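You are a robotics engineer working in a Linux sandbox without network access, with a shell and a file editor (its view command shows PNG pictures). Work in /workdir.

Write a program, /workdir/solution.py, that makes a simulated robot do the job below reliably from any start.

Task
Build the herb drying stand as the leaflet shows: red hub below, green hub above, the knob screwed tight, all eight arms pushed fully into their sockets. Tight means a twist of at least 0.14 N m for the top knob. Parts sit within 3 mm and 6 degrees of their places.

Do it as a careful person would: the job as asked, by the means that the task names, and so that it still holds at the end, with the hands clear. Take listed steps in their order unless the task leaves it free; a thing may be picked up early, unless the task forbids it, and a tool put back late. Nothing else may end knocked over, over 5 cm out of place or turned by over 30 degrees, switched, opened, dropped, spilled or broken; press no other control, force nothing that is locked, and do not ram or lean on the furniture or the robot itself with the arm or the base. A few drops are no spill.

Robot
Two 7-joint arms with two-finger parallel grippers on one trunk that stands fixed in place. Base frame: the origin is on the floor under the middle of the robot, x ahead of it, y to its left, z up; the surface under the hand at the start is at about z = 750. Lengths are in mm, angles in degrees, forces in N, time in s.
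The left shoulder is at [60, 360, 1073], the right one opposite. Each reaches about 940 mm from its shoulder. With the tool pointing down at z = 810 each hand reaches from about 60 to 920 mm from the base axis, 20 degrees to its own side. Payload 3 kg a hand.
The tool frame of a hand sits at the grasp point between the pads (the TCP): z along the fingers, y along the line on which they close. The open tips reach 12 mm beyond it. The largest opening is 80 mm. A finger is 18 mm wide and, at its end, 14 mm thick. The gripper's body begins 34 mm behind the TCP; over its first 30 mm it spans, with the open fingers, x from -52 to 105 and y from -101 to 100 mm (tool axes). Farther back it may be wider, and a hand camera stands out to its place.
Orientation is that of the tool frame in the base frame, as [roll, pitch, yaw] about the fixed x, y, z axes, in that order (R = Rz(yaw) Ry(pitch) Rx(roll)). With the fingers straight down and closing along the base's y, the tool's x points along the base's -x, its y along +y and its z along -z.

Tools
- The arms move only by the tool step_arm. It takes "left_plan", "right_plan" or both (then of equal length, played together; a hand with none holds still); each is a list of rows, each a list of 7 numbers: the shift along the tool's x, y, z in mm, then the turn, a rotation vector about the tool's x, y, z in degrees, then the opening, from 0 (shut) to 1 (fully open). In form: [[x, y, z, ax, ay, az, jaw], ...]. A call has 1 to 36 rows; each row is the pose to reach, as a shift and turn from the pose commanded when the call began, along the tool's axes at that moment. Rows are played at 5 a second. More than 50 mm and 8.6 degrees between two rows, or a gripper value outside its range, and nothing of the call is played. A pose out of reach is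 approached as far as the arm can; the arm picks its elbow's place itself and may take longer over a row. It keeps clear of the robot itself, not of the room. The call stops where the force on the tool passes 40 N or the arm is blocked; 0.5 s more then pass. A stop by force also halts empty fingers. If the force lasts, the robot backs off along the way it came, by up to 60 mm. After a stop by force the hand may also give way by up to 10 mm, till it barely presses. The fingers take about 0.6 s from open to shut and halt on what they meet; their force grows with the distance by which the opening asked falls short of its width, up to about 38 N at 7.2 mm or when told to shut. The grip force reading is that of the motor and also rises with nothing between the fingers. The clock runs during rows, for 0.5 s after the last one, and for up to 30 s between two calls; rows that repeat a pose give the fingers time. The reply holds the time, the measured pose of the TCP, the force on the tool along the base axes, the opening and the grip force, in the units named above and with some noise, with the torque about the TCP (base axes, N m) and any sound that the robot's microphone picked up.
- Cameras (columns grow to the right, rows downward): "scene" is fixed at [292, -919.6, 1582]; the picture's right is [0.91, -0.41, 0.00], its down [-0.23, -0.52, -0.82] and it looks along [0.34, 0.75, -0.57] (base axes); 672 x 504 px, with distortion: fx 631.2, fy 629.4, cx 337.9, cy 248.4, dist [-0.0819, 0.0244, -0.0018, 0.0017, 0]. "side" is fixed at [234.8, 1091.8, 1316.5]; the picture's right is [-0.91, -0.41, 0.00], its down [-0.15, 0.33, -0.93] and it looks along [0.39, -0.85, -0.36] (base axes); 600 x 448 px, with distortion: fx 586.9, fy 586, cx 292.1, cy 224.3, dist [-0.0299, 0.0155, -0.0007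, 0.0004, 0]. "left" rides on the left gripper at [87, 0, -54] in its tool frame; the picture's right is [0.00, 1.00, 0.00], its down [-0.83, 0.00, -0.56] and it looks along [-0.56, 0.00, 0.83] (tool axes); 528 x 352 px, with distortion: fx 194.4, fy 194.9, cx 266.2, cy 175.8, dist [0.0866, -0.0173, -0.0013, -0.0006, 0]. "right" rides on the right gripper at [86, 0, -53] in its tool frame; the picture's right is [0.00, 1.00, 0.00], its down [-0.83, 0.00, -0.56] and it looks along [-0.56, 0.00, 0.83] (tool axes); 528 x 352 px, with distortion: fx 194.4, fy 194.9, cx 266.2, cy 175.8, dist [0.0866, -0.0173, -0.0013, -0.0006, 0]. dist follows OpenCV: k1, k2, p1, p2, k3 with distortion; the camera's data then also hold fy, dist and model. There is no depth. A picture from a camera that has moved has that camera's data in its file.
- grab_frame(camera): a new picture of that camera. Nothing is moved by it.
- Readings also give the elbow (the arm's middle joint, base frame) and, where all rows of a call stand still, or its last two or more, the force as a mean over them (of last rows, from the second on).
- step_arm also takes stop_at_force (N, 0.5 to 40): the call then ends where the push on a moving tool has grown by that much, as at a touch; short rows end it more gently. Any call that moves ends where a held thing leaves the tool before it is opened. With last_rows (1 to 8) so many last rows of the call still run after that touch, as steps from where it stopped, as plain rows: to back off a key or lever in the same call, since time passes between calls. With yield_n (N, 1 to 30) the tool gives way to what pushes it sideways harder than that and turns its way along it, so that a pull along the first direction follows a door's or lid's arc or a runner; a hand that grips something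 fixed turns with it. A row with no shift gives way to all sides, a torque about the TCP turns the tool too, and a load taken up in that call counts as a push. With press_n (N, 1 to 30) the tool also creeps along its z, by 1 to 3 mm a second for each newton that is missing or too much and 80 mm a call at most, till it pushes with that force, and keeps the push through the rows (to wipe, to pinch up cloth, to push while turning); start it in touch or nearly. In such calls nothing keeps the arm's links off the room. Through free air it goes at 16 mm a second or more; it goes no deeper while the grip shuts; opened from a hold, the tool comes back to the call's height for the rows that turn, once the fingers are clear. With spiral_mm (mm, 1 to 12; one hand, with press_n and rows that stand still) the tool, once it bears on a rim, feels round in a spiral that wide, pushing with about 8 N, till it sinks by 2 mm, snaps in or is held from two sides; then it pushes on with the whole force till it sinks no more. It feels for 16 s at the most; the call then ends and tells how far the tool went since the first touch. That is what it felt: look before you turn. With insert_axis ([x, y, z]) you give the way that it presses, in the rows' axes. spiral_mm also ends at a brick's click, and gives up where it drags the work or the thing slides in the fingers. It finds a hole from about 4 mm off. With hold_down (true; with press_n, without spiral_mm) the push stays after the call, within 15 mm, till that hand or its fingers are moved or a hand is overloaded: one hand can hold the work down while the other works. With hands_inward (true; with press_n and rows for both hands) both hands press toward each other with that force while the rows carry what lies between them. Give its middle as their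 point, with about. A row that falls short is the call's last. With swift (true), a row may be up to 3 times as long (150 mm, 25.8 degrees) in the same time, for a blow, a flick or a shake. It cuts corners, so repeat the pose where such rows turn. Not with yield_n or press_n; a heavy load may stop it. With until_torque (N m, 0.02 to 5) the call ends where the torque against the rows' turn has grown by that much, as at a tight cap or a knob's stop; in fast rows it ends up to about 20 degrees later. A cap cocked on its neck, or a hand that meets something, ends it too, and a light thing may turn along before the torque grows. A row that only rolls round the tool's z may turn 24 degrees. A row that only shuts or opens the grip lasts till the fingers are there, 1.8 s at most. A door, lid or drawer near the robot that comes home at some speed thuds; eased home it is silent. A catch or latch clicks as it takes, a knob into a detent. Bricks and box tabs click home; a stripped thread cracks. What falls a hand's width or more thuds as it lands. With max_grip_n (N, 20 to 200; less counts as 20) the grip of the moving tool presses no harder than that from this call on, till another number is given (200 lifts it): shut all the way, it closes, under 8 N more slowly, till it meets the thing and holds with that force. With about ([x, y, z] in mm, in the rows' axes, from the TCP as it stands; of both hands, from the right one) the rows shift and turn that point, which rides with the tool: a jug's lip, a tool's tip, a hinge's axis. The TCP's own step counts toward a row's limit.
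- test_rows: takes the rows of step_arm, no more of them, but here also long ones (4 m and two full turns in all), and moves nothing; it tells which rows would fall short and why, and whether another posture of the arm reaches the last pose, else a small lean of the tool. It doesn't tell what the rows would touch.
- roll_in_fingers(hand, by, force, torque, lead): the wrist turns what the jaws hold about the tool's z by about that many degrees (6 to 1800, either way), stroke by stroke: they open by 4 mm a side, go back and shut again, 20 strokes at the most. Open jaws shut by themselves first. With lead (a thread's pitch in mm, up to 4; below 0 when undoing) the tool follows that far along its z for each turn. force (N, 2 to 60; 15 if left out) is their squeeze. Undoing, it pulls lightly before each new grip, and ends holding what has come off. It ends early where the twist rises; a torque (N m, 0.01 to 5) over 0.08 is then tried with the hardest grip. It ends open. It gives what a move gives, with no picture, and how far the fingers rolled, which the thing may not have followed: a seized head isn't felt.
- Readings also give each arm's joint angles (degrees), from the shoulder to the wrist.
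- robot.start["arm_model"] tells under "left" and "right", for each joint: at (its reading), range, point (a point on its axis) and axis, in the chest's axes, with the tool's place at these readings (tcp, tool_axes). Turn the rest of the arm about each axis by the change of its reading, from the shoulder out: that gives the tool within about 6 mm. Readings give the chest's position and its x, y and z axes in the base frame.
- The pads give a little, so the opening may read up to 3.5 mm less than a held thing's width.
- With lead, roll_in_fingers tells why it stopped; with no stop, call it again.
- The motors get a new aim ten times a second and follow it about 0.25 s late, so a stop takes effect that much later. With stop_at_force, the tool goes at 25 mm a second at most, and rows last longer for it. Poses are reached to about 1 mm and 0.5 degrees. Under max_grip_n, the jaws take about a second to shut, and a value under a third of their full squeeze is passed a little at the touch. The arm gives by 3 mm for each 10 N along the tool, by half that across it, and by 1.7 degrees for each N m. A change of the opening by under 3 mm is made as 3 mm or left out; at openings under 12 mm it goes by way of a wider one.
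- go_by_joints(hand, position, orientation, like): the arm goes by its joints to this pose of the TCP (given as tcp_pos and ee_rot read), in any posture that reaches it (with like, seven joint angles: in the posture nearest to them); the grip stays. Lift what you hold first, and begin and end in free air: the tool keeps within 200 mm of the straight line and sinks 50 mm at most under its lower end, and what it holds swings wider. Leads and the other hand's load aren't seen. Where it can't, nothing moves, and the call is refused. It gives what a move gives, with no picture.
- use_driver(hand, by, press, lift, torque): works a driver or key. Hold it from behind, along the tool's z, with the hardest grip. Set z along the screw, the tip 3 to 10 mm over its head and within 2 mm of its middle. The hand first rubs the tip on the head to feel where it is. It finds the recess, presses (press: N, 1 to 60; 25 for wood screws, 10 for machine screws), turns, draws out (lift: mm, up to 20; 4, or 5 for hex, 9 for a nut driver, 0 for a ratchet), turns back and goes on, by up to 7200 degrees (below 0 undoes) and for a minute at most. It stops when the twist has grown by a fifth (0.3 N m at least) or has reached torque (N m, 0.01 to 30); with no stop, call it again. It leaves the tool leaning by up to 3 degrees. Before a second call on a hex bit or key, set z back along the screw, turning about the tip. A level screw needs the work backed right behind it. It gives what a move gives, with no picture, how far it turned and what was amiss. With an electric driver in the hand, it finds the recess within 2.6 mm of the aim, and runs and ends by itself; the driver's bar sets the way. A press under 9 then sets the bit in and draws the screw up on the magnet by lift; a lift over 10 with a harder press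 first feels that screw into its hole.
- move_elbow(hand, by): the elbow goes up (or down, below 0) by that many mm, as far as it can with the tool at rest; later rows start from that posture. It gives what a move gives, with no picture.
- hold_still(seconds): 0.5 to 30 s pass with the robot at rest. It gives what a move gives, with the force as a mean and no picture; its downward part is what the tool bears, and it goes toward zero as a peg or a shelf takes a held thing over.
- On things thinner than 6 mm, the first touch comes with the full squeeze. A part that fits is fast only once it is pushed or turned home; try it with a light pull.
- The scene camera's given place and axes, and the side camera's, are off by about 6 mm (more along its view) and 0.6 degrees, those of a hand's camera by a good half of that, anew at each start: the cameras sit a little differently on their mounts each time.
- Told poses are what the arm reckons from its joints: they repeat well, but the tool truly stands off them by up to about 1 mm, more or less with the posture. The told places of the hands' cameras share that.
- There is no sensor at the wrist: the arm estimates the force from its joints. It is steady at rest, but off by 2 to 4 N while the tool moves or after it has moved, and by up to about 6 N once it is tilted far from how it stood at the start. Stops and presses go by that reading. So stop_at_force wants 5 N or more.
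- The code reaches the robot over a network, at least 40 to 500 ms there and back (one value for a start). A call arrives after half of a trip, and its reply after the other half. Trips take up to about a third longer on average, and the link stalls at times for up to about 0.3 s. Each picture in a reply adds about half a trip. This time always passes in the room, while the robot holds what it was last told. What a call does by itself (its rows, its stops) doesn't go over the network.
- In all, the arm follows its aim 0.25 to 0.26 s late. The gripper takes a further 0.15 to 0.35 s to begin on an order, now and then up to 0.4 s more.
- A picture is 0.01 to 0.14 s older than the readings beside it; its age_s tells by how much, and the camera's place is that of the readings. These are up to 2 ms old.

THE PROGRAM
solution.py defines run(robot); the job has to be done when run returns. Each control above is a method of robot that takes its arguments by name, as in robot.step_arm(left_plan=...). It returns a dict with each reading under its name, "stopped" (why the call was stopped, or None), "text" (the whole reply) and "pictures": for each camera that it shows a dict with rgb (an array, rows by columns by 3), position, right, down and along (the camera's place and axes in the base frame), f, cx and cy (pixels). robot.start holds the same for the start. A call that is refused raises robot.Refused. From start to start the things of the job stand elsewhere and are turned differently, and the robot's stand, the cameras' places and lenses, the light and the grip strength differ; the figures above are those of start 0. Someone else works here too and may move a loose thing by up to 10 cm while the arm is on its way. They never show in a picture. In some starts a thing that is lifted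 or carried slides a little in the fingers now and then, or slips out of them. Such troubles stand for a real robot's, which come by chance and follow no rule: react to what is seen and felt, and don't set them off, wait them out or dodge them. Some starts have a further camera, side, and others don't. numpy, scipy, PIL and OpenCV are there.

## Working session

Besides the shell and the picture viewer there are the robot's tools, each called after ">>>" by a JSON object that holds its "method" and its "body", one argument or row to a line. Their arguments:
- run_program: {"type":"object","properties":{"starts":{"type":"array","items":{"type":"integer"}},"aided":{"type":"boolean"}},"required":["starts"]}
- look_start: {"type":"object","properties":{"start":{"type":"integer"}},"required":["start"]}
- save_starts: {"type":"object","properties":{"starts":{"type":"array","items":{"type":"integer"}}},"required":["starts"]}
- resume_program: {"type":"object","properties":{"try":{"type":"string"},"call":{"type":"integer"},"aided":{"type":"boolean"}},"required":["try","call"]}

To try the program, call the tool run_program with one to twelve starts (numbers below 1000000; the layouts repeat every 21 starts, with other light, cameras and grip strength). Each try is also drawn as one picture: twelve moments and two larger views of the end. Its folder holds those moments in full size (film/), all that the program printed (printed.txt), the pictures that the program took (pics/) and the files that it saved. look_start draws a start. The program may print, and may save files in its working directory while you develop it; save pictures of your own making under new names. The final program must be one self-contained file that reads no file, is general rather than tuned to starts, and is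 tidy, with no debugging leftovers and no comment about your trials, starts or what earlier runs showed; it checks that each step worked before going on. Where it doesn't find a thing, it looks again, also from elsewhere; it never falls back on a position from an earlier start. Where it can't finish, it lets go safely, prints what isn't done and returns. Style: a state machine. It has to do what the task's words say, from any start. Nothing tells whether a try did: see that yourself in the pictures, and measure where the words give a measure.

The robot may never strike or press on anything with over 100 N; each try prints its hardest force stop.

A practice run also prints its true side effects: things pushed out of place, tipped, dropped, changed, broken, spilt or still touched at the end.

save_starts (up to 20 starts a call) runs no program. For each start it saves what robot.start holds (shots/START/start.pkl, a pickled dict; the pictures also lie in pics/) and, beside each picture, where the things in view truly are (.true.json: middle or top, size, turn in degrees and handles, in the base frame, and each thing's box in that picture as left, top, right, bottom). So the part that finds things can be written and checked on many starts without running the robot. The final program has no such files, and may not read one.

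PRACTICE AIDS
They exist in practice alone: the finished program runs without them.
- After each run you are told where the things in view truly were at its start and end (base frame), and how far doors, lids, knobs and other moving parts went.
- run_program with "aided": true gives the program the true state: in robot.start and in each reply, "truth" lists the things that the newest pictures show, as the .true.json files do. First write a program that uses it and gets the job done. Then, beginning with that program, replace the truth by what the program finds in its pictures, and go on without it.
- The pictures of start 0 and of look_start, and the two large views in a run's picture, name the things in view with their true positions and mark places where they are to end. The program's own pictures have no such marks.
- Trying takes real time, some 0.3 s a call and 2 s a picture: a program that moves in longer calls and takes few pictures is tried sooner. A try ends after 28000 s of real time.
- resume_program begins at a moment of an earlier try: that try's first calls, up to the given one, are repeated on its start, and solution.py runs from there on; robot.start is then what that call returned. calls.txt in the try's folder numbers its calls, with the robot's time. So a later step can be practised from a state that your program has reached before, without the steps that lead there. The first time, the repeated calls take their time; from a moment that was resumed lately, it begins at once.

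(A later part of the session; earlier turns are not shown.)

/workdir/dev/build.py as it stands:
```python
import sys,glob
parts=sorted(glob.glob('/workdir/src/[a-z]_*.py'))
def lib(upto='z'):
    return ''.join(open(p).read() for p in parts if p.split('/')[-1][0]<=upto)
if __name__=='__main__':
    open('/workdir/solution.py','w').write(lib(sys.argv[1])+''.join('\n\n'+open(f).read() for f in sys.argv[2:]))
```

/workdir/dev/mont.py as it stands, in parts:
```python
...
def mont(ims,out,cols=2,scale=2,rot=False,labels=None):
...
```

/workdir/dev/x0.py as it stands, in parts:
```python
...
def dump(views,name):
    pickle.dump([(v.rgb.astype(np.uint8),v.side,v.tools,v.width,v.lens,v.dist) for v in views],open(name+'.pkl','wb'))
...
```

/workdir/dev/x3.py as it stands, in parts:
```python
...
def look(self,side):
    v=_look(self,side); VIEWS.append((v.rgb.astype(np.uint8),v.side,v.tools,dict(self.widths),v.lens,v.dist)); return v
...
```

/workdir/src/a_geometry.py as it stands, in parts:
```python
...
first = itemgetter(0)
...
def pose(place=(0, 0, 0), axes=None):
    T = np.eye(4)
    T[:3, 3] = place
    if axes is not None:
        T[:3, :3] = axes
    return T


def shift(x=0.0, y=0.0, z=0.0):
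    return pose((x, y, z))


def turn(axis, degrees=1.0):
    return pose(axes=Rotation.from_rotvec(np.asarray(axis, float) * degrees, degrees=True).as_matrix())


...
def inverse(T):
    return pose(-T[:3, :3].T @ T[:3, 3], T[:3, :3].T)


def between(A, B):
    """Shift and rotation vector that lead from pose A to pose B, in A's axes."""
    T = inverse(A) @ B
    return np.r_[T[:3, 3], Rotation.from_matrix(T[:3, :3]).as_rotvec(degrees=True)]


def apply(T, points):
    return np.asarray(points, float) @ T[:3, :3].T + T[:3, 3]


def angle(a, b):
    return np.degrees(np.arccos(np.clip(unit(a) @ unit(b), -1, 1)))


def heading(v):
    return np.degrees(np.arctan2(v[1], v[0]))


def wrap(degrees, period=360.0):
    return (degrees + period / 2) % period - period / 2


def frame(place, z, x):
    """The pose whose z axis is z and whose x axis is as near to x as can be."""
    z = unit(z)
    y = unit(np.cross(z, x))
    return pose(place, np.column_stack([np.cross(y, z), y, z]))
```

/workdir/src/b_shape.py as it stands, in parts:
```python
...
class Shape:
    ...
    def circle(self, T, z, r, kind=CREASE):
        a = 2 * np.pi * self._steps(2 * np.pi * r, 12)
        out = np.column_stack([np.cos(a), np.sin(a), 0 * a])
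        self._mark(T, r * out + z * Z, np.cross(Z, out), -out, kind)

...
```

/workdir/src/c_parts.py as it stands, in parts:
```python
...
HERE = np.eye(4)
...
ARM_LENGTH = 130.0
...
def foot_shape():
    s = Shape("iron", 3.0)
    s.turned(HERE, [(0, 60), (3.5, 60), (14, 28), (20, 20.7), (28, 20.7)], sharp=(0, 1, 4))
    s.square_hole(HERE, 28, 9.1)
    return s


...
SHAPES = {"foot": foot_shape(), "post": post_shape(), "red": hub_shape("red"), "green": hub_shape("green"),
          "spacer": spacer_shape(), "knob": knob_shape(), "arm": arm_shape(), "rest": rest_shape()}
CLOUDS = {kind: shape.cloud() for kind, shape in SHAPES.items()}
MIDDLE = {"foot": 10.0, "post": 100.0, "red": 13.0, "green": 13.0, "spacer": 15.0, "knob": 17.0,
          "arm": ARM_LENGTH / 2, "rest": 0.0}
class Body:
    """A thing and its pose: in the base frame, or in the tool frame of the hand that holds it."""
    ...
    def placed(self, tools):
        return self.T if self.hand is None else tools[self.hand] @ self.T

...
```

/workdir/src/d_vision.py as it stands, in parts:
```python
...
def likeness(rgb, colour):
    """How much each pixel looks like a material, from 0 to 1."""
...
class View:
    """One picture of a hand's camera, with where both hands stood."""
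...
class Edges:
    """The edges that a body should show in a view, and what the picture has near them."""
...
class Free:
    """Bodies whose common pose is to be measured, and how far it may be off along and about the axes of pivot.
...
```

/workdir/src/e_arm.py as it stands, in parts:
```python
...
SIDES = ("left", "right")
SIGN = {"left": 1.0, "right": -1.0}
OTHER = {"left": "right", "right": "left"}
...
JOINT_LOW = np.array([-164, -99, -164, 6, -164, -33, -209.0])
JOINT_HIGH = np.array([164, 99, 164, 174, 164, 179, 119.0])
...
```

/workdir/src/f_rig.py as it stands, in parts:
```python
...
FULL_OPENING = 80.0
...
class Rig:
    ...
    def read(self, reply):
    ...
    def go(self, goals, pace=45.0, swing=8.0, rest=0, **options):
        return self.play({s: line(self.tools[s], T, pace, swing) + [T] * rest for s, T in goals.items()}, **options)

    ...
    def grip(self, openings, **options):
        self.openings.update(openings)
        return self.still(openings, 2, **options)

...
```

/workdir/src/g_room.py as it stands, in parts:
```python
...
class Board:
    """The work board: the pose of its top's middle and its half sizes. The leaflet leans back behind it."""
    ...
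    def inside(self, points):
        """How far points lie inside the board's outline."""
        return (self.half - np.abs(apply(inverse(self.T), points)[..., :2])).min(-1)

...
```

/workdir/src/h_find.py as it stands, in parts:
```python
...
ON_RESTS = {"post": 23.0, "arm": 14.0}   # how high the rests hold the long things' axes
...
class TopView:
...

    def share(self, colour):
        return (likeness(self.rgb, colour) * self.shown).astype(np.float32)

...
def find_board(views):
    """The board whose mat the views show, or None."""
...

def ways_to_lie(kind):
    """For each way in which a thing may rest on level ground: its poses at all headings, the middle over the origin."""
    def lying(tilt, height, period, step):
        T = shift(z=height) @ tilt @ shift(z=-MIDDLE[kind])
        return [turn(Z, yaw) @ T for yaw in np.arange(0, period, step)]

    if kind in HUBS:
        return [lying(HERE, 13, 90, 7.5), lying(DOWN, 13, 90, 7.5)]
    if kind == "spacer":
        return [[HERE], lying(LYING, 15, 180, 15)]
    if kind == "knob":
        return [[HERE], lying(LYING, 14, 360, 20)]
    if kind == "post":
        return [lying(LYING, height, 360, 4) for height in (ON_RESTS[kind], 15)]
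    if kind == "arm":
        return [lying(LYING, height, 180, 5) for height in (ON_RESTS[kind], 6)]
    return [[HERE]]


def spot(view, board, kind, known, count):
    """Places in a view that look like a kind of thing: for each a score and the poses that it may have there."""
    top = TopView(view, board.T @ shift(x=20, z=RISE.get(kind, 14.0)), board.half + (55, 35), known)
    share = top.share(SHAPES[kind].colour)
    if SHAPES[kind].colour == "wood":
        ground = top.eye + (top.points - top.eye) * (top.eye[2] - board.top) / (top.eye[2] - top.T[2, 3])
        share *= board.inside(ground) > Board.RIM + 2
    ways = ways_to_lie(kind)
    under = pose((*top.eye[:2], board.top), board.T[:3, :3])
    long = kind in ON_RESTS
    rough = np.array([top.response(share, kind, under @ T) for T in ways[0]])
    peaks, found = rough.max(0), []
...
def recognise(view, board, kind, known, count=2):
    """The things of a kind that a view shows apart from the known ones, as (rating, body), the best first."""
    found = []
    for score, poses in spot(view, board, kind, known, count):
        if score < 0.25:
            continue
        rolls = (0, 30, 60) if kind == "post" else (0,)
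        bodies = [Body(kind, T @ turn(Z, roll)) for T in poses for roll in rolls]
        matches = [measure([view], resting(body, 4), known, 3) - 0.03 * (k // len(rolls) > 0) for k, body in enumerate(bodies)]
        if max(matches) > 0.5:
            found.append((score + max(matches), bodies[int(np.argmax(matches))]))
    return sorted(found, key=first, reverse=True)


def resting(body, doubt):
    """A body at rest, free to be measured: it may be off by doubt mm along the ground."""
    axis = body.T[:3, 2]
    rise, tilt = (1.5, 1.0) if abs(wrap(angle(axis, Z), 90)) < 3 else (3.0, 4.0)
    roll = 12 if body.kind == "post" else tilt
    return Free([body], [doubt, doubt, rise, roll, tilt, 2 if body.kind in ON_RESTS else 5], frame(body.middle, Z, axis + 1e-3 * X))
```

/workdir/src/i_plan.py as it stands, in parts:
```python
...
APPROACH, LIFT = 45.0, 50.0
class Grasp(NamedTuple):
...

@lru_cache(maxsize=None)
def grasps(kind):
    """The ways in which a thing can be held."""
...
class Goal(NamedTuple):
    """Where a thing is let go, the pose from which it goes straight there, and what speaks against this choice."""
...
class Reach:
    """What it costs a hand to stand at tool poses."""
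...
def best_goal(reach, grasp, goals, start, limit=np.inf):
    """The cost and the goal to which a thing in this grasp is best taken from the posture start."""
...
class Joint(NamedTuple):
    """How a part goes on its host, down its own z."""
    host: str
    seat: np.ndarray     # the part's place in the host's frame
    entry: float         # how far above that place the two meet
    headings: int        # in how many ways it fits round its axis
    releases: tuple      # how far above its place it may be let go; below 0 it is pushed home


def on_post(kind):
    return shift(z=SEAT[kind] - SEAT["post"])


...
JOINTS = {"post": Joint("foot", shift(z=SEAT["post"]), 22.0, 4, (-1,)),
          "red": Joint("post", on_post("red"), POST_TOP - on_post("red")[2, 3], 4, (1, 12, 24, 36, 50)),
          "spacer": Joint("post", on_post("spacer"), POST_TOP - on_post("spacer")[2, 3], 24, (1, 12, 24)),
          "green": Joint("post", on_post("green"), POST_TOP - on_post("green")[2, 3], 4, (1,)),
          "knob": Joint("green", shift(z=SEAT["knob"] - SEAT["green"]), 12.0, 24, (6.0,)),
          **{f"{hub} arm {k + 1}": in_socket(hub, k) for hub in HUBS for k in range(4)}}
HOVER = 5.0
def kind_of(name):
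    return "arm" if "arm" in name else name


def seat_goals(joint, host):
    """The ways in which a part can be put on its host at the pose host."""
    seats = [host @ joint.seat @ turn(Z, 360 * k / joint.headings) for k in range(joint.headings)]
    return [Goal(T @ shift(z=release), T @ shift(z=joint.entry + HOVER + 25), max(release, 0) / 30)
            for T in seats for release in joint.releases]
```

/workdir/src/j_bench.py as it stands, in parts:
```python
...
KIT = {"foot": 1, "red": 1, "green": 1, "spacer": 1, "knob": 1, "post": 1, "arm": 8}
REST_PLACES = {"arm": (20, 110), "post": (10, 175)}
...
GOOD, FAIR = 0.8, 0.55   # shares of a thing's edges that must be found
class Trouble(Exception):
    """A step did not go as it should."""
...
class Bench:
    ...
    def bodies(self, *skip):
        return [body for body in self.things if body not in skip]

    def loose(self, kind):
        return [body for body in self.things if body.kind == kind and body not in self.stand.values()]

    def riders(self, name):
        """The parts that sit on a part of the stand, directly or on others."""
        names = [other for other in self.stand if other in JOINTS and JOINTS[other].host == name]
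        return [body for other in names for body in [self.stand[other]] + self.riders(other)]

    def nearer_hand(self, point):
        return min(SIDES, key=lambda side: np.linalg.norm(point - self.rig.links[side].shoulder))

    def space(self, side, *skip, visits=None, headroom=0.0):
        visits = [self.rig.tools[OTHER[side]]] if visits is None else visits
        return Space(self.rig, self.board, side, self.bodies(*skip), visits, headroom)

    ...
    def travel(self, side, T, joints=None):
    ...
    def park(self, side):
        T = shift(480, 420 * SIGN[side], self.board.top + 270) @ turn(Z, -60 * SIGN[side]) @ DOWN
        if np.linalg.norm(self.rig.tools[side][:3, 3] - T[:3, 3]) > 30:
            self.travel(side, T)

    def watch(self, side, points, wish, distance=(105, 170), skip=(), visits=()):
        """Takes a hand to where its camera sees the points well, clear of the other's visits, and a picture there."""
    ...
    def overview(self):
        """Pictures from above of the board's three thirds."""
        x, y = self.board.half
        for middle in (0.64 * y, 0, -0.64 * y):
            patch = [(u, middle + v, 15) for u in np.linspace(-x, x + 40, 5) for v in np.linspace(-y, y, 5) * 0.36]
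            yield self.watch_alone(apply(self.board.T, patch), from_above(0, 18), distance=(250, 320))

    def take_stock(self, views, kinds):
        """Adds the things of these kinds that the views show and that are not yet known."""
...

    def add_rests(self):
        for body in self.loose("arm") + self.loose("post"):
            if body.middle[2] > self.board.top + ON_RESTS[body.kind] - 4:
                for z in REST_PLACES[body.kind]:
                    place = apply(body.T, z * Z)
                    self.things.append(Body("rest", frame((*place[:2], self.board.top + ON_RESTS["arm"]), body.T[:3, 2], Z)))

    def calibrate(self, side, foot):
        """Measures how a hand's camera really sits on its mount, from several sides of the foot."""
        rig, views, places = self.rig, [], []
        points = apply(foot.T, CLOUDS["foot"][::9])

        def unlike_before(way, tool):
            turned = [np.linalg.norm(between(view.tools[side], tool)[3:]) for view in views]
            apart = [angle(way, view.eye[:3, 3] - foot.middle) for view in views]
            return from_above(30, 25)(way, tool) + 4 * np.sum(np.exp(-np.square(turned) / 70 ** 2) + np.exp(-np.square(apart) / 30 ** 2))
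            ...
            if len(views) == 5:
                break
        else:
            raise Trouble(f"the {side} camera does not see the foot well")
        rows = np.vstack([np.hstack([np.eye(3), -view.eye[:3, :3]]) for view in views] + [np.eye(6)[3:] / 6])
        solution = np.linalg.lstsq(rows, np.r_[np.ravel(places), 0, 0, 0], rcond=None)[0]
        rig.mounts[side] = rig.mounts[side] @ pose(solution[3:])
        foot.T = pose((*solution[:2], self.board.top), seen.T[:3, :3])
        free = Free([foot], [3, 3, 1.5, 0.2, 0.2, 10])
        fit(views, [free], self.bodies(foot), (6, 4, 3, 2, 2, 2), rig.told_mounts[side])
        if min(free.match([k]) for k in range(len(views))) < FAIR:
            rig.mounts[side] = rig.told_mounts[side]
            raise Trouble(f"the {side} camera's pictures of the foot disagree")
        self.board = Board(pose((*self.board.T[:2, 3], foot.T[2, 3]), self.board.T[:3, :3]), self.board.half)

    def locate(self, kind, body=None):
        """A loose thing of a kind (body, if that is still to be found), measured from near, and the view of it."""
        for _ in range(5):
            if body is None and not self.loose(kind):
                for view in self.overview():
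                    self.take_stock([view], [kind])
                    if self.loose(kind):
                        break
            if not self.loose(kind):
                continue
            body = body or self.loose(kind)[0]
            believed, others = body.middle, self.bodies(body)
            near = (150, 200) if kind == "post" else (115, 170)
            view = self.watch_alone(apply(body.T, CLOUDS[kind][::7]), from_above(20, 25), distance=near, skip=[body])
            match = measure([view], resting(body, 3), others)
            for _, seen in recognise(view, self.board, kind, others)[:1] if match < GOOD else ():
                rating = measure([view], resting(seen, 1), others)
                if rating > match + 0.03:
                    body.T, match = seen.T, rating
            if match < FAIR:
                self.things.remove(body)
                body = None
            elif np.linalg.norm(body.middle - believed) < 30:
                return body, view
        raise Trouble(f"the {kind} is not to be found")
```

View /tmp/a.png

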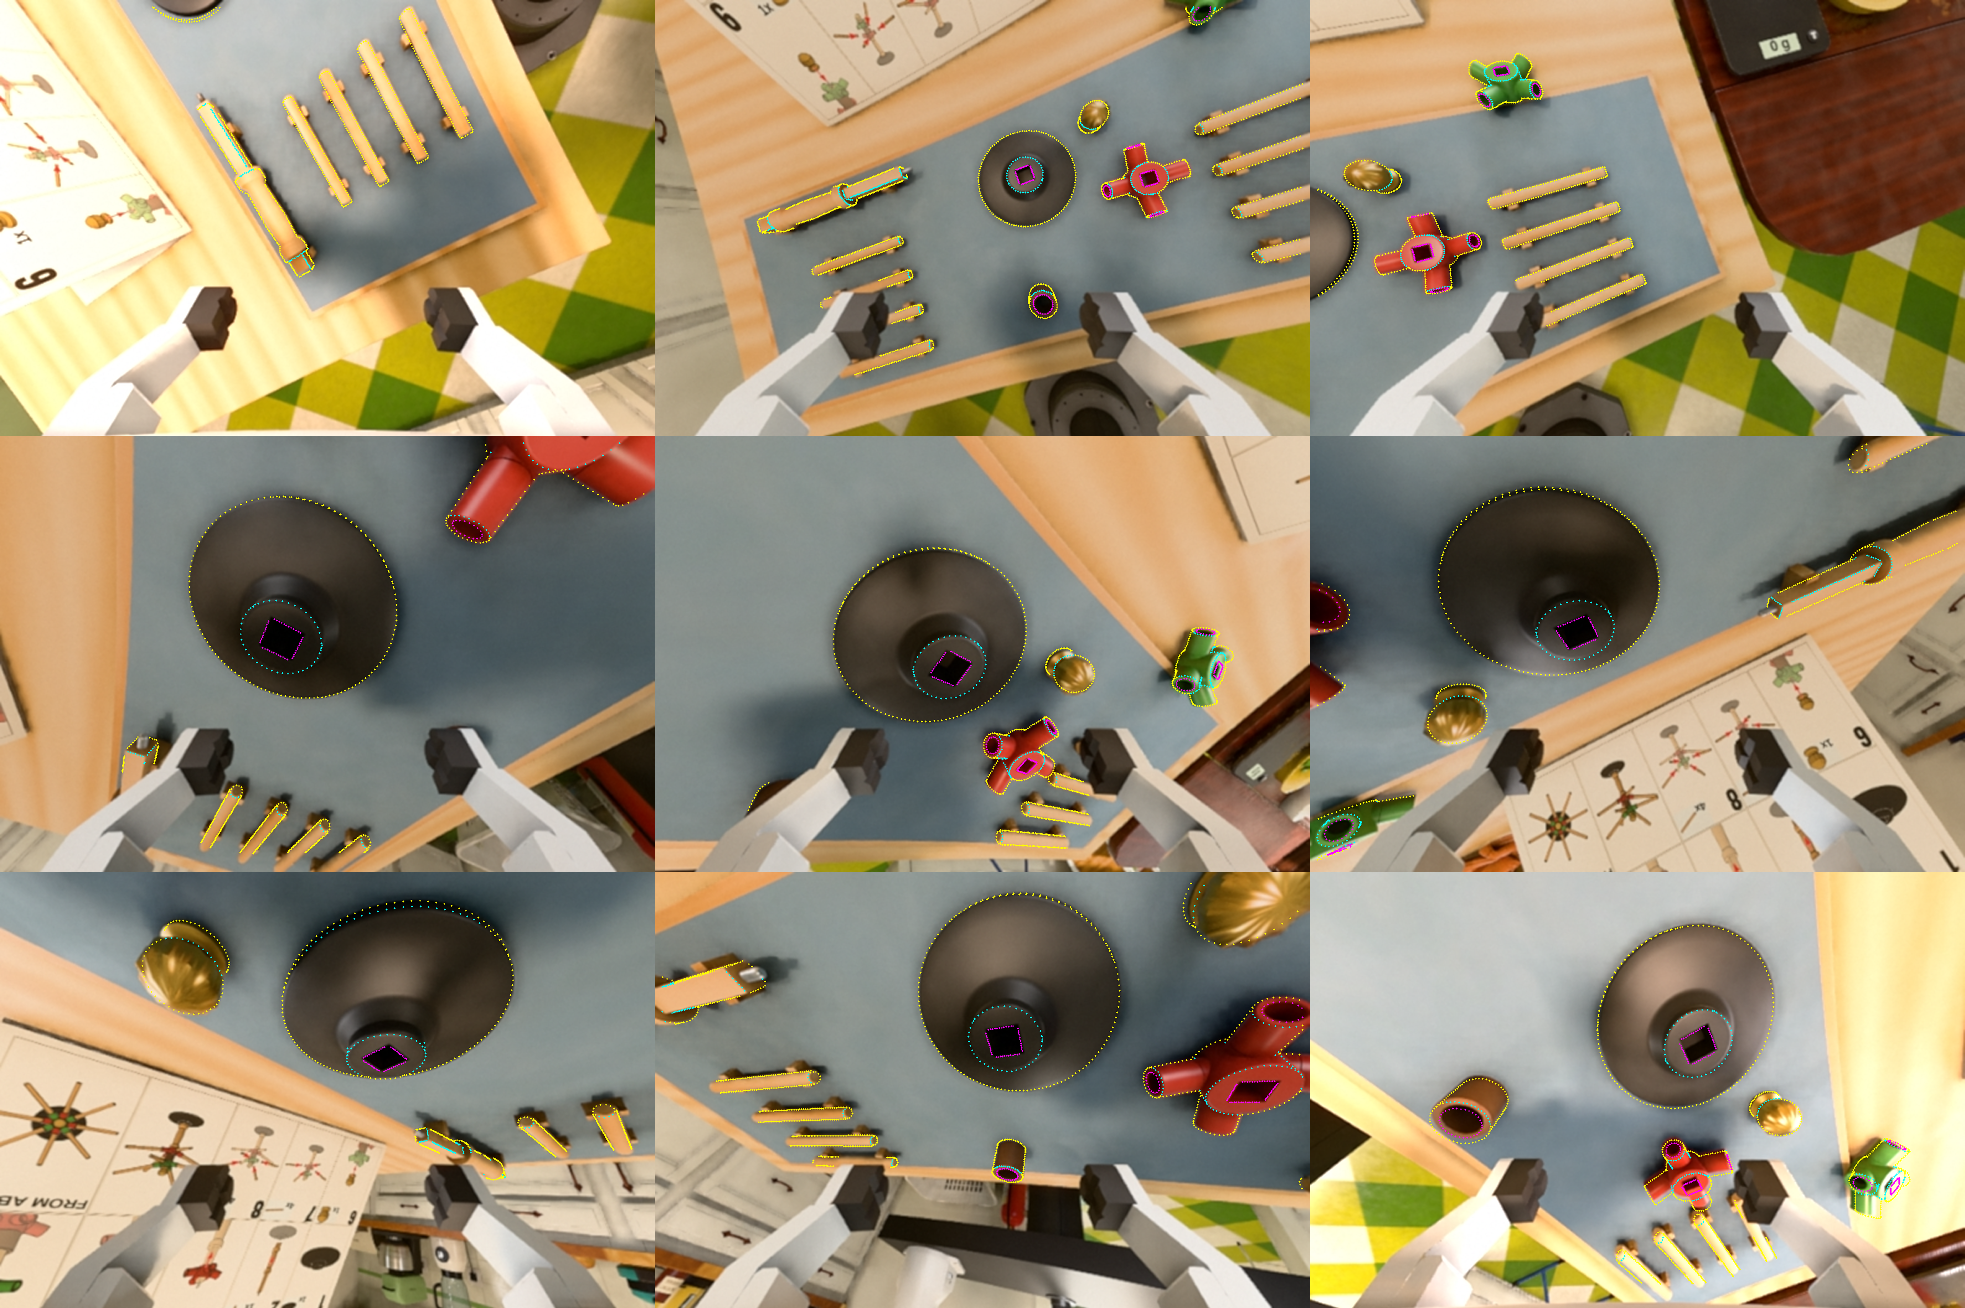

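```bash
cd /workdir; python3 - <<'E'
p='src/c_parts.py'; s=open(p).read()
s=s.replace("[(0, 60), (3.5, 60), (14, 28)","[(0, 60.3), (3.5, 60.3), (14, 28)")
open(p,'w').write(s)

p='src/h_find.py'; s=open(p).read()
a=s.index('def resting(')
s=s[:a]+'''def resting(body, board, doubt):
    """A body at rest, free to be measured: it may be off by doubt mm along the ground.

    If it is near to lying flat, it is taken to do so."""
    axis, middle = body.T[:3, 2], body.middle
    rise, tilt = 2.5, 4.0
    for way in ways_to_lie(body.kind):
        height = board.height(middle) + apply(way[0], MIDDLE[body.kind] * Z)[2]
        if abs(angle(axis, Z) - angle(way[0][:3, 2], Z)) < 4 and abs(middle[2] - height) < 3.5:
            level = axis * (Z if abs(axis[2]) > 0.7 else X + Y)
            body.T = frame((*middle[:2], height), level, body.T[:3, 0]) @ shift(z=-MIDDLE[body.kind])
            rise, tilt = 0.5, 0.5
    roll, yaw = 12 if body.kind == "post" else tilt, 2 if body.kind in ON_RESTS else 5
    return Free([body], [doubt, doubt, rise, roll, tilt, yaw], frame(body.middle, Z, body.T[:3, 2] + 1e-3 * X))
'''
s=s.replace("resting(body, 4)","resting(body, board, 4)")
s=s.replace("return (likeness(self.rgb, colour) * self.shown).astype(np.float32)","return np.where(self.shown, likeness(self.rgb, colour), unseen).astype(np.float32)").replace("def share(self, colour):","def share(self, colour, unseen=0.0):")
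s=s.replace("share = top.share(SHAPES[kind].colour)","share = top.share(SHAPES[kind].colour, 0.2)")
s=s.replace("def ways_to_lie","@lru_cache(maxsize=None)\ndef ways_to_lie")
open(p,'w').write(s)

p='src/j_bench.py'; s=open(p).read()
s=s.replace("resting(body, 3)","resting(body, self.board, 3)").replace("resting(seen, 1)","resting(seen, self.board, 1)")
a=s.index('    def add_rests'); b=s.index('    def calibrate')
s=s[:a]+'''    def mark_rests(self, body):
        """Notes the blocks under a long thing that lies higher than the board."""
        if body.kind in ON_RESTS and abs(body.middle[2] - self.board.top - ON_RESTS[body.kind]) < 2.5:
            for z in REST_PLACES[body.kind]:
                rest = Body("rest", frame((*apply(body.T, z * Z)[:2], self.board.top + ON_RESTS["arm"]), body.T[:3, 2], Z))
                same = [b for b in self.loose("rest") if np.linalg.norm(b.middle - rest.middle) < 35]
                self.things = self.bodies(*same) + [rest]

'''+s[b:]
s=s.replace("def calibrate(self, side, foot):","def calibrate(self, side, foot, far_views):")
a=s.index('        free = Free([foot], [3, 3, 1.5'); b=s.index('    def locate')
s=s[:a]+'''        far_views = [view for view in far_views if view.side == side]
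        fit(views, [resting(foot, self.board, 3)], self.things, told_mount=rig.told_mounts[side])
        free = [resting(body, self.board, 4) for body in [foot] + self.bodies(foot) if body.kind not in ("rest", "knob")]
        fit(views + far_views, free, self.things, (6, 6, 4, 3, 2, 2), rig.told_mounts[side])
        if min(free[0].match([k]) for k in range(len(views))) < FAIR:
            rig.mounts[side] = rig.told_mounts[side]
            raise Trouble(f"the {side} camera's pictures of the foot disagree")

'''+s[b:]
s=s.replace("for body in [foot] + self.bodies(foot) if","for body in [foot, *(b for b in self.things if b is not foot)] if").replace("[foot, *(b for b in self.things if b is not foot)]","[foot] + self.bodies(foot)")
s=s.replace('''< 30:
                return body, view''','''< 30:
                self.mark_rests(body)
                return body, view''')
open(p,'w').write(s)
E
cat > src/k_skills.py <<'E'


# ----------------------------------------------------------------------------
# Handling the parts
# ----------------------------------------------------------------------------

FOOT_SHIFT, FOOT_TURN = 40.0, 19.0
TOUCH_FORCE = 10.0
SLIDE_SPREAD = (2.0, 0.7, 2.0, 1.5, 3.0, 1.5)       # how a held thing may sit otherwise than it was taken
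HOST_SPREAD = {"foot": (1.5, 1.5, 0.5, 0.3, 0.3, 2), "post": (1.0, 1.0, 0.6, 0.7, 0.7, 2),
               "red": (2.0, 2.0, 0.8, 1.0, 1.0, 2), "green": (2.0, 2.0, 0.8, 1.0, 1.0, 2)}
KNOB_TORQUE, KNOB_LEAD = 0.22, 1.2


class Handler(Bench):
    def __init__(self, robot):
        super().__init__(robot)
        self.held = None          # the thing in a hand
        self.grasp = None         # the grasp that was chosen for it
        self.way_out = None       # the side of a hand that is in a tight place, and its pose outside when it holds a thing
        self.failed_grasps = []

    def move(self, side, T, pace, what, **options):
        """Takes a hand straight to T, and expects it to meet nothing."""
        stopped = self.rig.go({side: T}, pace, **options)
        if stopped or np.linalg.norm(between(T, self.rig.tools[side])[:3]) > 4:
            raise Trouble(f"the {side} hand was held up {what}: {stopped or 'out of reach'}")

    # Taking and leaving

    def take(self, body, plan, view):
        """Shuts a hand on a thing, after a second look at it from where the hand sets out."""
        rig, side = self.rig, plan.side
        body.T = plan.T
        self.park(OTHER[side])
        rig.grip({side: plan.grasp.opening})
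        self.travel(side, body.T @ plan.grasp.T @ shift(z=-APPROACH))
        free = resting(body, self.board, 2) if body.middle[2] < self.board.top + 60 else Free([body], [1.5] * 6)
        measure([view, rig.look(side)], free, self.things)
        if free.match([1]) < FAIR - 0.1:
            raise Trouble(f"the {body.kind} is no longer where it was")
        tool = body.T @ plan.grasp.T
        self.way_out, self.grasp = (side, None), plan.grasp
        self.failed_grasps.append(tool)
        self.move(side, tool @ shift(z=-14), 20, f"before the {body.kind}", stop_at_force=TOUCH_FORCE)
        self.move(side, tool, 7, f"at the {body.kind}", stop_at_force=TOUCH_FORCE)
        rig.grip({side: 0})
        if abs(rig.widths[side] - plan.grasp.width) > 3.5:
            raise Trouble(f"the fingers shut to {rig.widths[side]:.0f} mm on the {body.kind}")
        self.failed_grasps.pop()
        body.T, body.hand, self.held = inverse(plan.grasp.T), side, body

    def still_held(self):
        return self.rig.widths[self.held.hand] > self.grasp.width - 6

    def check_hold(self):
        """Looks how the thing sits in the fingers; gives that view."""
        body = self.held
        if not self.still_held():
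            raise Trouble(f"the {body.kind} has slipped out of the fingers")
        view = self.rig.look(body.hand)
        if measure([view], Free([body], SLIDE_SPREAD, HERE), self.things) < FAIR:
            if measure([view], Free([body], 3 * np.array(SLIDE_SPREAD), HERE), self.things, 30) < FAIR:
                raise Trouble(f"the {body.kind} is not clearly seen in the fingers")
        return view

    def pick_up(self, body, plan, view, lift=LIFT * Z):
        self.take(body, plan, view)
        self.move(plan.side, pose(lift) @ self.rig.tools[plan.side], 15, f"lifting the {body.kind}", stop_at_force=2 * TOUCH_FORCE)
        self.way_out = None
        self.check_hold()

    def let_go(self):
        """Opens the fingers and draws the hand back."""
        rig, body = self.rig, self.held
        side = body.hand
        body.T, body.hand, self.held = body.placed(rig.tools), None, None
        self.way_out = side, None
        rig.grip({side: self.grasp.opening})
        self.move(side, rig.tools[side] @ shift(z=-APPROACH), 15, f"leaving the {body.kind}")
        self.way_out = None

    def choose_goal(self, goals):
        """The best of the goals for the held thing as it sits in the fingers now, or None."""
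        body = self.held
        grasp = self.grasp._replace(T=inverse(body.T))
        return best_goal(Reach(self.space(body.hand, body, visits=[])), grasp, goals, self.rig.joints[body.hand])[1]

    # Places on the board

    def free_places(self, body):
        """Level poses on the mat with room around them, those near to the thing and to the robot first."""
        x, y = self.board.half - 45
        places = apply(self.board.T, [(u, v, 0) for u in np.arange(-x, x, 20) for v in np.arange(-y, y, 20)])
        others = cKDTree(np.vstack([apply(b.T, CLOUDS[b.kind]) for b in self.bodies(body) if b.hand is None])[:, :2])
        room = others.query(places[:, :2])[0]
        here = apply(body.placed(self.rig.tools), MIDDLE[body.kind] * Z)
        cost = np.linalg.norm(places - here, axis=1) / 3 + places[:, 0] - 3 * np.minimum(room, 90)
        chosen = []
        for k in np.argsort(cost):
            if room[k] > 45 and all(np.linalg.norm(places[k] - place) > 55 for place in chosen):
                chosen.append(places[k])
        return [pose(place, self.board.T[:3, :3]) for place in chosen[:8]]

    def board_goals(self, body, places, ways):
        """Goals for laying a thing down at the places."""
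        tree = cKDTree(np.vstack([apply(b.T, CLOUDS[b.kind]) for b in self.bodies(body) if b.hand is None]))
        goals = []
        for (rank, place), way, yaw in product(enumerate(places), ways, range(0, 360, 30)):
            T = shift(z=1) @ place @ turn(Z, yaw) @ way
            points = apply(T, CLOUDS[body.kind][::4])
            if tree.query(points)[0].min() > 12 and self.board.inside(points).min() > 5:
                goals.append(Goal(T, shift(z=LIFT) @ T, rank / 4))
        return goals

    def set_down(self, goals):
        body, side = self.held, self.held.hand
        goal = self.choose_goal(goals)
        if goal is None:
            raise Trouble(f"no place to lay the {body.kind} down")
        self.park(OTHER[side])
        self.travel(side, goal.before @ inverse(body.T))
        if not self.still_held():
            raise Trouble(f"the {body.kind} has slipped out of the fingers")
        self.way_out = side, self.rig.tools[side]
        self.rig.go({side: goal.T @ inverse(body.T)}, 10, stop_at_force=TOUCH_FORCE)
        self.let_go()

    # The foot

    def foot_goals(self, foot):
        """Poses a little nearer to the robot, turned so that no socket will point straight away from it."""
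        side = "right" if foot.middle[1] < -125 else "left"
        turned = np.clip(wrap(SIGN[side] * FOOT_TURN - heading(foot.T[:3, 0]), 90), -FOOT_TURN, FOOT_TURN)
        others = cKDTree(np.vstack([apply(b.T, CLOUDS[b.kind]) for b in self.bodies(foot)])[:, :2])
        goals = []
        for share, bearing in product((1, 0.75, 0.5, 0.25, 0), (0, 20, -20, 40, -40)):
            T = pose(-share * FOOT_SHIFT * turn(Z, bearing)[:3, 0]) @ foot.T @ turn(Z, turned)
            if share == 0 or others.query(np.linspace(foot.T[:2, 3], T[:2, 3], 5)[1:])[0].min() > 65:
                far = min(np.linalg.norm((T[:3, 3] - link.shoulder)[:2]) for link in self.rig.links.values())
                goals.append(Goal(T, foot.T, (T[0, 3] - foot.T[0, 3] + FOOT_SHIFT + max(far - 770, 0)) / 4))
        return goals

    def slide_foot(self):
        foot, view = self.locate("foot")
        plan = make_plan(self, foot, self.foot_goals(foot), lift=0 * Z, avoid=self.failed_grasps)
        if plan is None:
            raise Trouble("the foot is out of reach")
        step = inverse(plan.T) @ plan.goal.T
        self.take(foot, plan, view)
        self.move(plan.side, foot.placed(self.rig.tools) @ step @ plan.grasp.T, 5, "sliding the foot", swing=3)
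        self.let_go()
        if measure([self.rig.look(plan.side)], resting(foot, self.board, 2), self.things) < FAIR:
            raise Trouble("the foot is not where it was left")
        self.stand["foot"] = foot

    # Joining a part to the stand

    def host_free(self, name):
        host = self.stand[name]
        pivot = host.T @ shift(z={"foot": 0, "post": 11}.get(name, 13))
        return Free([host], HOST_SPREAD[name], pivot, self.riders(name))

    def height_over_seat(self, name, body):
        joint = JOINTS[name]
        return (inverse(self.stand[joint.host].T @ joint.seat) @ body.placed(self.rig.tools))[2, 3]

    def side_view(self, name, across):
        """The points about a joint that tell how it stands, and a wish to see them from the side, square to across."""
        joint = JOINTS[name]
        seat = self.stand[joint.host].T @ joint.seat
        low, high = (-20, ARM_LENGTH + 15) if kind_of(name) == "arm" else (joint.entry - 45, joint.entry + 35)
        points = apply(seat, [(x, y, z) for z in np.linspace(low, high, 6) for x, y in ((8, 0), (-4, 7), (-4, -7))])
        rise = 30 if name == "post" else 8

        def wish(way, tool):
            return 4 * (way @ across) ** 2 + ((90 - angle(way, seat[:3, 2]) - rise) / 30) ** 2
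        return points, wish

    def gauge(self, name, views):
        """Measures the host and the held part together; gives the way across the joint that is least sure, and how sure."""
        joint, tools = JOINTS[name], self.rig.tools
        free = [self.host_free(joint.host), Free([self.held], SLIDE_SPREAD, HERE)]
        variances = fit(views, free, self.things)[:12, :12]
        if min(f.match() for f in free) < FAIR:
            matches = [measure(views, f, self.things, 12) for f in free]
            if min(matches) < FAIR - 0.1:
                raise Trouble(f"the {joint.host} and the {self.held.kind} are not clearly seen together")
            variances = fit(views, free, self.things, (3, 2))[:12, :12]
        mouth = self.stand[joint.host].T @ joint.seat @ shift(z=joint.entry)
        lever = mouth[:3, :2].T @ np.hstack([-free[0].lever(mouth[:3, 3], tools), free[1].lever(mouth[:3, 3], tools)])
        doubts, ways = np.linalg.eigh(lever @ variances @ lever.T)
        return mouth[:3, :2] @ ways[:, 1], np.sqrt(doubts[1])

    def join(self, name, goal):
        """Brings the held part before its joint, lines it up by both cameras, and puts it in."""
        rig, body, joint = self.rig, self.held, JOINTS[name]
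        side, helper, host = body.hand, OTHER[body.hand], self.stand[joint.host]
        release = (inverse(host.T @ joint.seat) @ goal.T)[2, 3]
        seat = inverse(host.T) @ goal.T @ shift(z=-release)

        def tool_at(height):
            return host.T @ seat @ shift(z=height) @ inverse(body.T)

        self.park(helper)
        self.travel(side, goal.before @ inverse(body.T))
        self.gauge(name, [self.check_hold()])
        self.way_out = side, rig.tools[side]
        self.move(side, tool_at(joint.entry + HOVER + 3), 10, f"before the {joint.host}", stop_at_force=TOUCH_FORCE)
        views = [rig.look(side)]
        unsure, _ = self.gauge(name, views)
        visits = [tool_at(release), tool_at(release) @ shift(z=-APPROACH)]
        for _ in range(2):
            views.append(self.watch(helper, *self.side_view(name, unsure), skip=(host, body), visits=visits))
            unsure, doubt = self.gauge(name, views)
            if doubt < 0.25:
                break
        self.move(side, tool_at(joint.entry + HOVER - 3), 3, f"before the {joint.host}")
        self.gauge(name, views[1:-1] + [rig.look(helper), rig.look(side)])

        begun = joint.entry - (20 if joint.host == "post" else 7)
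        for height in (begun, release) if begun > release else (release,):
            stopped = rig.go({side: tool_at(height)}, 3, rest=1, stop_at_force=TOUCH_FORCE)
            if not self.still_held():
                raise Trouble(f"the {body.kind} has slipped out of the fingers")
            short = self.seen_height(name) - max(height, joint.floor)
            if short > (1.5 if height == release <= joint.floor else 3):
                raise Trouble(f"the {name} stays {short:.1f} mm short: {stopped or 'no force felt'}")
        self.let_go()
        self.confirm(name, body, seat, [rig.look(helper)])

    def seen_height(self, name):
        """How far over its place the held part stands by both cameras; what is believed stays as it is."""
        body = self.held
        free = [self.host_free(JOINTS[name].host), Free([body], SLIDE_SPREAD, HERE)]
        fit([self.rig.look(side) for side in SIDES], free, self.things, (10, 8, 6, 4, 3, 2))
        height = self.height_over_seat(name, body)
        for f in free:
            f.place(np.zeros(6))
        return height

    def confirm(self, name, body, seat, views):
        """Checks that a part that was let go sits in its place, and counts it to the stand."""
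        joint = JOINTS[name]
        host = self.stand[joint.host]
        measure(views, self.host_free(joint.host), self.bodies(body))
        body.T = host.T @ seat @ shift(z=joint.floor)
        tilt = 2.5 if body.kind == "arm" else 0.7
        free = Free([body], (0.5, 0.5, 2.0, tilt, tilt, 1.5), body.T @ shift(z=10))
        match = measure(views, free, self.things)
        height = self.height_over_seat(name, body) - joint.floor
        if match < FAIR or abs(height) > 2:
            raise Trouble(f"the {name} is not seen in its place (match {match:.2f}, {height:.1f} mm out)")
        self.stand[name] = body

    # The knob

    def screw_knob(self):
        """Rolls the knob until the twist has risen and the knob is seen down on the green hub."""
        rig, knob, green = self.rig, self.stand["knob"], self.stand["green"]
        grasp = grasps("knob")[0]
        options = []
        for side, yaw in product(SIDES, range(0, 360, 20)):
            T = frame(apply(knob.T @ grasp.T, 0 * Z), -Z, turn(Z, yaw)[:3, 0])
            cost, joints = Reach(self.space(side, knob, visits=[]))(T, FULL_OPENING)
            if joints is not None:
                options.append((cost + abs(joints[6] - (JOINT_LOW[6] + JOINT_HIGH[6]) / 2) / 60, side, T))
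        if not options:
            raise Trouble("the knob cannot be reached from above")
        _, side, T = min(options, key=first)
        self.park(OTHER[side])
        rig.grip({side: grasp.opening})
        self.travel(side, T @ shift(z=-APPROACH))
        self.way_out, self.grasp = (side, None), grasp
        upright = T[:3, :3]
        for _ in range(12):
            self.see_top(rig.look(side))
            height = self.height_over_seat("knob", knob)
            if "torque" in str(rig.reply["stopped"]) and height < 1.2:
                break
            self.move(side, pose(apply(knob.T @ grasp.T, 0 * Z), upright), 15, "at the knob", stop_at_force=TOUCH_FORCE)
            turns = float(np.clip(360 * height / KNOB_LEAD, 120, 720))
            rig.read(rig.robot.roll_in_fingers(hand=side, by=turns, torque=KNOB_TORQUE, lead=KNOB_LEAD))
        else:
            raise Trouble("the knob does not come tight")
        self.move(side, shift(z=APPROACH) @ rig.tools[side], 15, "leaving the knob")
        self.way_out = None

    def see_top(self, view):
        """Measures the green hub, and with it the whole stand, and the knob's height on it."""
        foot, green, knob = self.stand["foot"], self.stand["green"], self.stand["knob"]
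        free = Free([green], (2, 2, 0.5, 0.7, 0.7, 4), green.T, self.bodies(green, *self.outside_stand()))
        if measure([view], free, self.things) < GOOD:
            free.spread = np.array([3, 3, 0.5, 0.7, 0.7, 30])
            if measure([view], free, self.things, 30) < FAIR:
                raise Trouble("the green hub is not clearly seen under the knob")
        knob.T = green.T @ shift(z=(inverse(green.T) @ knob.T)[2, 3])
        if measure([view], Free([knob], (0.4, 0.4, 3, 0.5, 0.5, 0.1)), self.things, 8) < FAIR - 0.1:
            raise Trouble("the knob is not clearly seen on the post")

    def outside_stand(self):
        return self.bodies(*self.stand.values())
E
cat > src/l_job.py <<'E'


# ----------------------------------------------------------------------------
# The job, as a state machine: each state does its step, checks it and names the next state
# ----------------------------------------------------------------------------

MOST_TROUBLES = 6   # in one step


class Job(Handler):
    def __init__(self, robot):
        super().__init__(robot)
        self.far_views = []
        self.calibrated = set()
        self.gathered = False
        self.tight = False
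        self.troubles = {}

    @property
    def next_part(self):
        return next((name for name in JOINTS if name not in self.stand), None)

    def run(self):
        state = "survey"
        while state:
            try:
                state = getattr(self, state)()
            except Trouble as trouble:
                print(f"{state}: {trouble}")
                raise

    def choose(self):
        if len(self.calibrated) < len(SIDES):
            return "learn_cameras"
        if "foot" not in self.stand:
            return "place_foot"
        if not self.gathered:
            return "gather"
        if "knob" in self.stand and not self.tight:
            return "tighten"
        if self.next_part:
            return "put_in" if self.held else "fetch"
        return "finish"

    def survey(self):
        rig = self.rig
        views = [View(rig.robot.start["pictures"][s], s, dict(rig.tools), dict(rig.widths), rig.mounts) for s in SIDES]
        self.board = find_board(views) or self.board
        self.far_views = list(self.overview())
        self.board = find_board(self.far_views) or self.board
        self.take_stock(self.far_views, KIT)
        if not self.loose("foot"):
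            raise Trouble("the foot is not to be found")
        return "choose"

    def learn_cameras(self):
        side = next(side for side in SIDES[::-1] if side not in self.calibrated)
        self.calibrate(side, self.loose("foot")[0], self.far_views)
        self.calibrated.add(side)
        self.board = find_board(self.far_views) or self.board
        for body in self.bodies():
            self.mark_rests(body)
        return "choose"

    def place_foot(self):
        self.slide_foot()
        return "choose"

    def gather(self):
        """Brings nearer what could not be taken once the post stands."""
        post = Body("post", self.stand["foot"].T @ JOINTS["post"].seat)
        for name in ("red", "spacer", "green", "knob"):
            goals = seat_goals(JOINTS[name]._replace(seat=on_post(name)), post.T)
            for body in self.loose(name):
                self.things.append(post)
                plan = make_plan(self, body, goals) if body.middle[0] > post.T[0, 3] else True
                self.things.remove(post)
                if plan is None:
                    self.bring_near(*self.locate(name))
        self.gathered = True
        return "choose"

    def bring_near(self, body, view):
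        goals = self.board_goals(body, self.free_places(body), ways_to_lie(body.kind)[0][:1])
        plan = make_plan(self, body, goals, avoid=self.failed_grasps)
        if plan is None:
            raise Trouble(f"the {body.kind} lies where no hand can take it")
        self.pick_up(body, plan, view)
        self.set_down(goals)

    def fetch(self):
        name = self.next_part
        joint, kind = JOINTS[name], kind_of(name)
        goals = seat_goals(joint, self.stand[joint.host].T)
        choices = self.loose(kind)
        if len(choices) > 1:
            sides = [[b for b in choices if self.nearer_hand(b.middle) == side] for side in SIDES]
            plans = [(make_plan(self, body, goals), body) for group in sides for body in sorted(group, key=lambda b: -b.middle[0])[:1]]
            choices = [min(plans, key=lambda option: option[0].cost if option[0] else np.inf)[1]]
        body, view = self.locate(kind, *choices)
        plan = make_plan(self, body, goals, avoid=self.failed_grasps)
        if plan is None:
            self.bring_near(body, view)
            return "choose"
        self.pick_up(body, plan, view)
        return "put_in"

    def put_in(self):
        name = self.next_part
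        joint = JOINTS[name]
        goal = self.choose_goal(seat_goals(joint, self.stand[joint.host].T))
        if goal is None:
            raise Trouble(f"the {name} cannot be put in as it is held")
        self.join(name, goal)
        print(f"{name}: in place")
        return "choose"

    def tighten(self):
        self.screw_knob()
        self.tight = True
        print("knob: tight")
        return "choose"

    def finish(self):
        for side in SIDES:
            self.park(side)
        return None


def run(robot):
    Job(robot).run()
E
python3 - <<'E'
p='/workdir/src/i_plan.py'; s=open(p).read()
s=s.replace('''below 0 it is pushed home
''','''below floor it is pushed home
    floor: float = 0.0   # how far above its place it comes to rest
''').replace("12.0, 24, (6.0,))","12.0, 24, (6.0,), 7.1)")
open(p,'w').write(s)
E
cat > dev/spy.py <<'E'
import pickle,time,os
np.set_printoptions(precision=2,suppress=True,linewidth=220)
class Spy:
    views=[]; t0=time.time(); job=None; calls=0; n=0
def log(*a): print(f'[{time.time()-Spy.t0:4.0f}|{Spy.job.rig.reply["time_s"]:6.1f}|c{Spy.calls}|v{len(Spy.views)-1}]',*a)
def wrap_(cls,name,after):
    f=getattr(cls,name)
    def g(self,*a,**k):
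        r=f(self,*a,**k); after(self,r,*a,**k); return r
    setattr(cls,name,g)
def snap(job): return [(b.kind,b.T.copy(),b.hand,next((n for n,x in job.stand.items() if x is b),None)) for b in job.things]
def keep(self,v,side):
    Spy.views.append([cv2.imencode('.png',v.rgb.astype(np.uint8))[1],v.side,v.tools,dict(self.widths),v.lens,v.dist,snap(Spy.job)]); v.index=len(Spy.views)-1
wrap_(Rig,'look',keep)
def idx(views): return [getattr(v,'index',-1) for v in views]
def stamp(views):
    for v in views:
        if hasattr(v,'index'): Spy.views[v.index][6]=snap(Spy.job)
_measure=measure; _fit=fit
def measure(views,free,*a,**k):
    Spy.n+=1; r=_measure(views,free,*a,**k); Spy.n-=1
    if free.bodies[0] in Spy.job.things: log('  measure',free.bodies[0].kind,idx(views),f'{r:.2f}',free.tally[:,0].astype(int),free.step); stamp(views)
    return r
def fit(views,free,*a,**k):
    r=_fit(views,free,*a,**k)
    if not Spy.n and len(free)==2: log('  fit',idx(views),*[f'{f.bodies[0].kind} {[round(float(f.match([i])),2) for i in range(len(views))]} {f.tally[:,0].astype(int)} {f.step}' for f in free]); stamp(views)
    return r
_plan=make_plan
def make_plan(bench,body,*a,**k):
    p=_plan(bench,body,*a,**k)
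    if p is None: log('  plan',body.kind,body.middle,'NONE')
    else:
        G=p.grasp.T; log('  plan',body.kind,body.middle,f'{p.side} c{p.cost:.1f} w{p.grasp.width} lean{angle(-G[:3,2],Z):.0f} z{G[2,3]:.0f} tilt{angle(-(p.T@G)[:3,2],Z):.0f}/{angle(-(p.goal.T@G)[:3,2],Z):.0f} gc{p.goal.cost:.1f}')
    return p
wrap_(Handler,'gauge',lambda s,r,*a:log('  gauge doubt',round(r[1],3)))
wrap_(Handler,'seen_height',lambda s,r,*a:log('  height',round(r,1),'F',s.rig.forces[s.held.hand]))
wrap_(Bench,'calibrate',lambda s,r,side,*a:log('mount',side,between(s.rig.told_mounts[side],s.rig.mounts[side])))
wrap_(Bench,'take_stock',lambda s,r,*a:log('stock',[(t.kind,*t.middle.round().astype(int).tolist()) for t in s.things if t.kind!='rest']))
wrap_(Handler,'take',lambda s,r,*a:log('  took',s.rig.widths[s.held.hand],s.rig.reply[s.held.hand+'_grip_force']))
def state_(name):
    f=getattr(Job,name)
    def g(self):
        log('==',name,self.next_part); Spy.states.append((Spy.calls,name,keepjob(self))); return f(self)
    setattr(Job,name,g)
def keepjob(j):
    d={k:v for k,v in j.__dict__.items() if k not in ('rig','board','things','stand','held','grasp','far_views','lost')}
    return pickle.dumps(dict(plain=d,things=snap(j),board=(j.board.T,j.board.half),mounts=dict(j.rig.mounts),told=j.rig.told_mounts,openings=dict(j.rig.openings),grasp=j.grasp and tuple(j.grasp)))
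Spy.states=[]
for n in ('survey','learn_cameras','place_foot','gather','fetch','put_in','tighten','inspect','recover','finish','give_up'):
    if hasattr(Job,n): state_(n)
class Count:
    def __init__(s,robot): s._r=robot; s.start=robot.start; s.Refused=robot.Refused
    def __getattr__(s,n):
        f=getattr(s._r,n)
        def g(**k):
            Spy.calls+=1; r=f(**k)
            if n!='grab_frame':
                if r['stopped']: log('  STOP',n,r['stopped'],[np.array(r[x+'_force']) for x in SIDES])
                ex=[l for l in r['text'].split('\n') if l and not l.startswith(('left_','right_','time_s','chest','stopped')) and 'joints allow' not in l]
                if ex: log('  TEXT',n,ex)
            return r
        return g
RESUME=None
def run(robot):
    robot=Count(robot)
    if RESUME:
        d=pickle.load(open(f'/workdir/runs/{RESUME[0]}/spy.pkl','rb')); c,name,j=[s for s in d['states'] if s[0]==RESUME[1]][0]; j=pickle.loads(j)
        robot.start=dict(robot.start); robot.start['pictures']={s:robot._r.grab_frame(camera=s)['pictures'][s] for s in SIDES}; Spy.calls=c+2
    job=Spy.job=Job(robot)
    if RESUME:
        job.__dict__.update(j['plain']); job.board=Board(*j['board']); job.rig.mounts.update(j['mounts']); job.rig.told_mounts=j['told']; job.rig.openings=j['openings']; job.grasp=j['grasp'] and Grasp(*j['grasp'])
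        for kind,T,hand,n in j['things']:
            b=Body(kind,T,hand); job.things.append(b)
            if n: job.stand[n]=b
            if hand: job.held=b
        job.survey=lambda:name
    try: job.run()
    finally: pickle.dump(dict(views=Spy.views,mounts=job.rig.mounts,told=job.rig.told_mounts,states=Spy.states),open('spy.pkl','wb'))
E
cat > dev/show.py <<'E'
import sys,pickle
sys.path.insert(0,'/workdir/dev')
from build import lib
exec(lib('z')); from mont import mont
np.set_printoptions(precision=2,suppress=True,linewidth=200)
def load(run):
    d=pickle.load(open(f'/workdir/runs/{run}/spy.pkl','rb')); return d
def V(d,i):
    png,side,tools,widths,lens,dist,things=d['views'][i]
    v=View(dict(rgb=cv2.imdecode(png,1),f=lens[0,0],fy=lens[1,1],cx=lens[0,2],cy=lens[1,2],dist=dist),side,tools,widths,d['mounts'])
    return v,[Body(k,T.copy(),h) for k,T,h,n in things]
def draw(view,bodies,sc=2,marks=True):
    im=cv2.resize(view.rgb.astype(np.uint8),None,fx=sc,fy=sc,interpolation=cv2.INTER_CUBIC)
    for b in bodies if marks else ():
        if b.kind=='rest': continue
        e=Edges(view,view.eye,b,bodies)
        for p,o,h in zip(e.pixels,e.outline,e.hole): cv2.circle(im,tuple(np.round((p+.5)*sc-.5).astype(int)),1,(255,255,0) if o else (255,0,255) if h else (0,255,255),-1)
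    return im
if __name__=='__main__':
    d=load(sys.argv[1]); ids=[int(a) for a in sys.argv[2:]]
    cols=1 if len(ids)==1 else 2 if len(ids)<=6 else 3
    mont([draw(*V(d,i)) for i in ids],'/tmp/a.png',cols,{1:1,2:.75,3:.55}[cols],labels=ids)
E
python3 dev/build.py z dev/spy.py; python3 -c "import solution"
```

```text
(no output)
```

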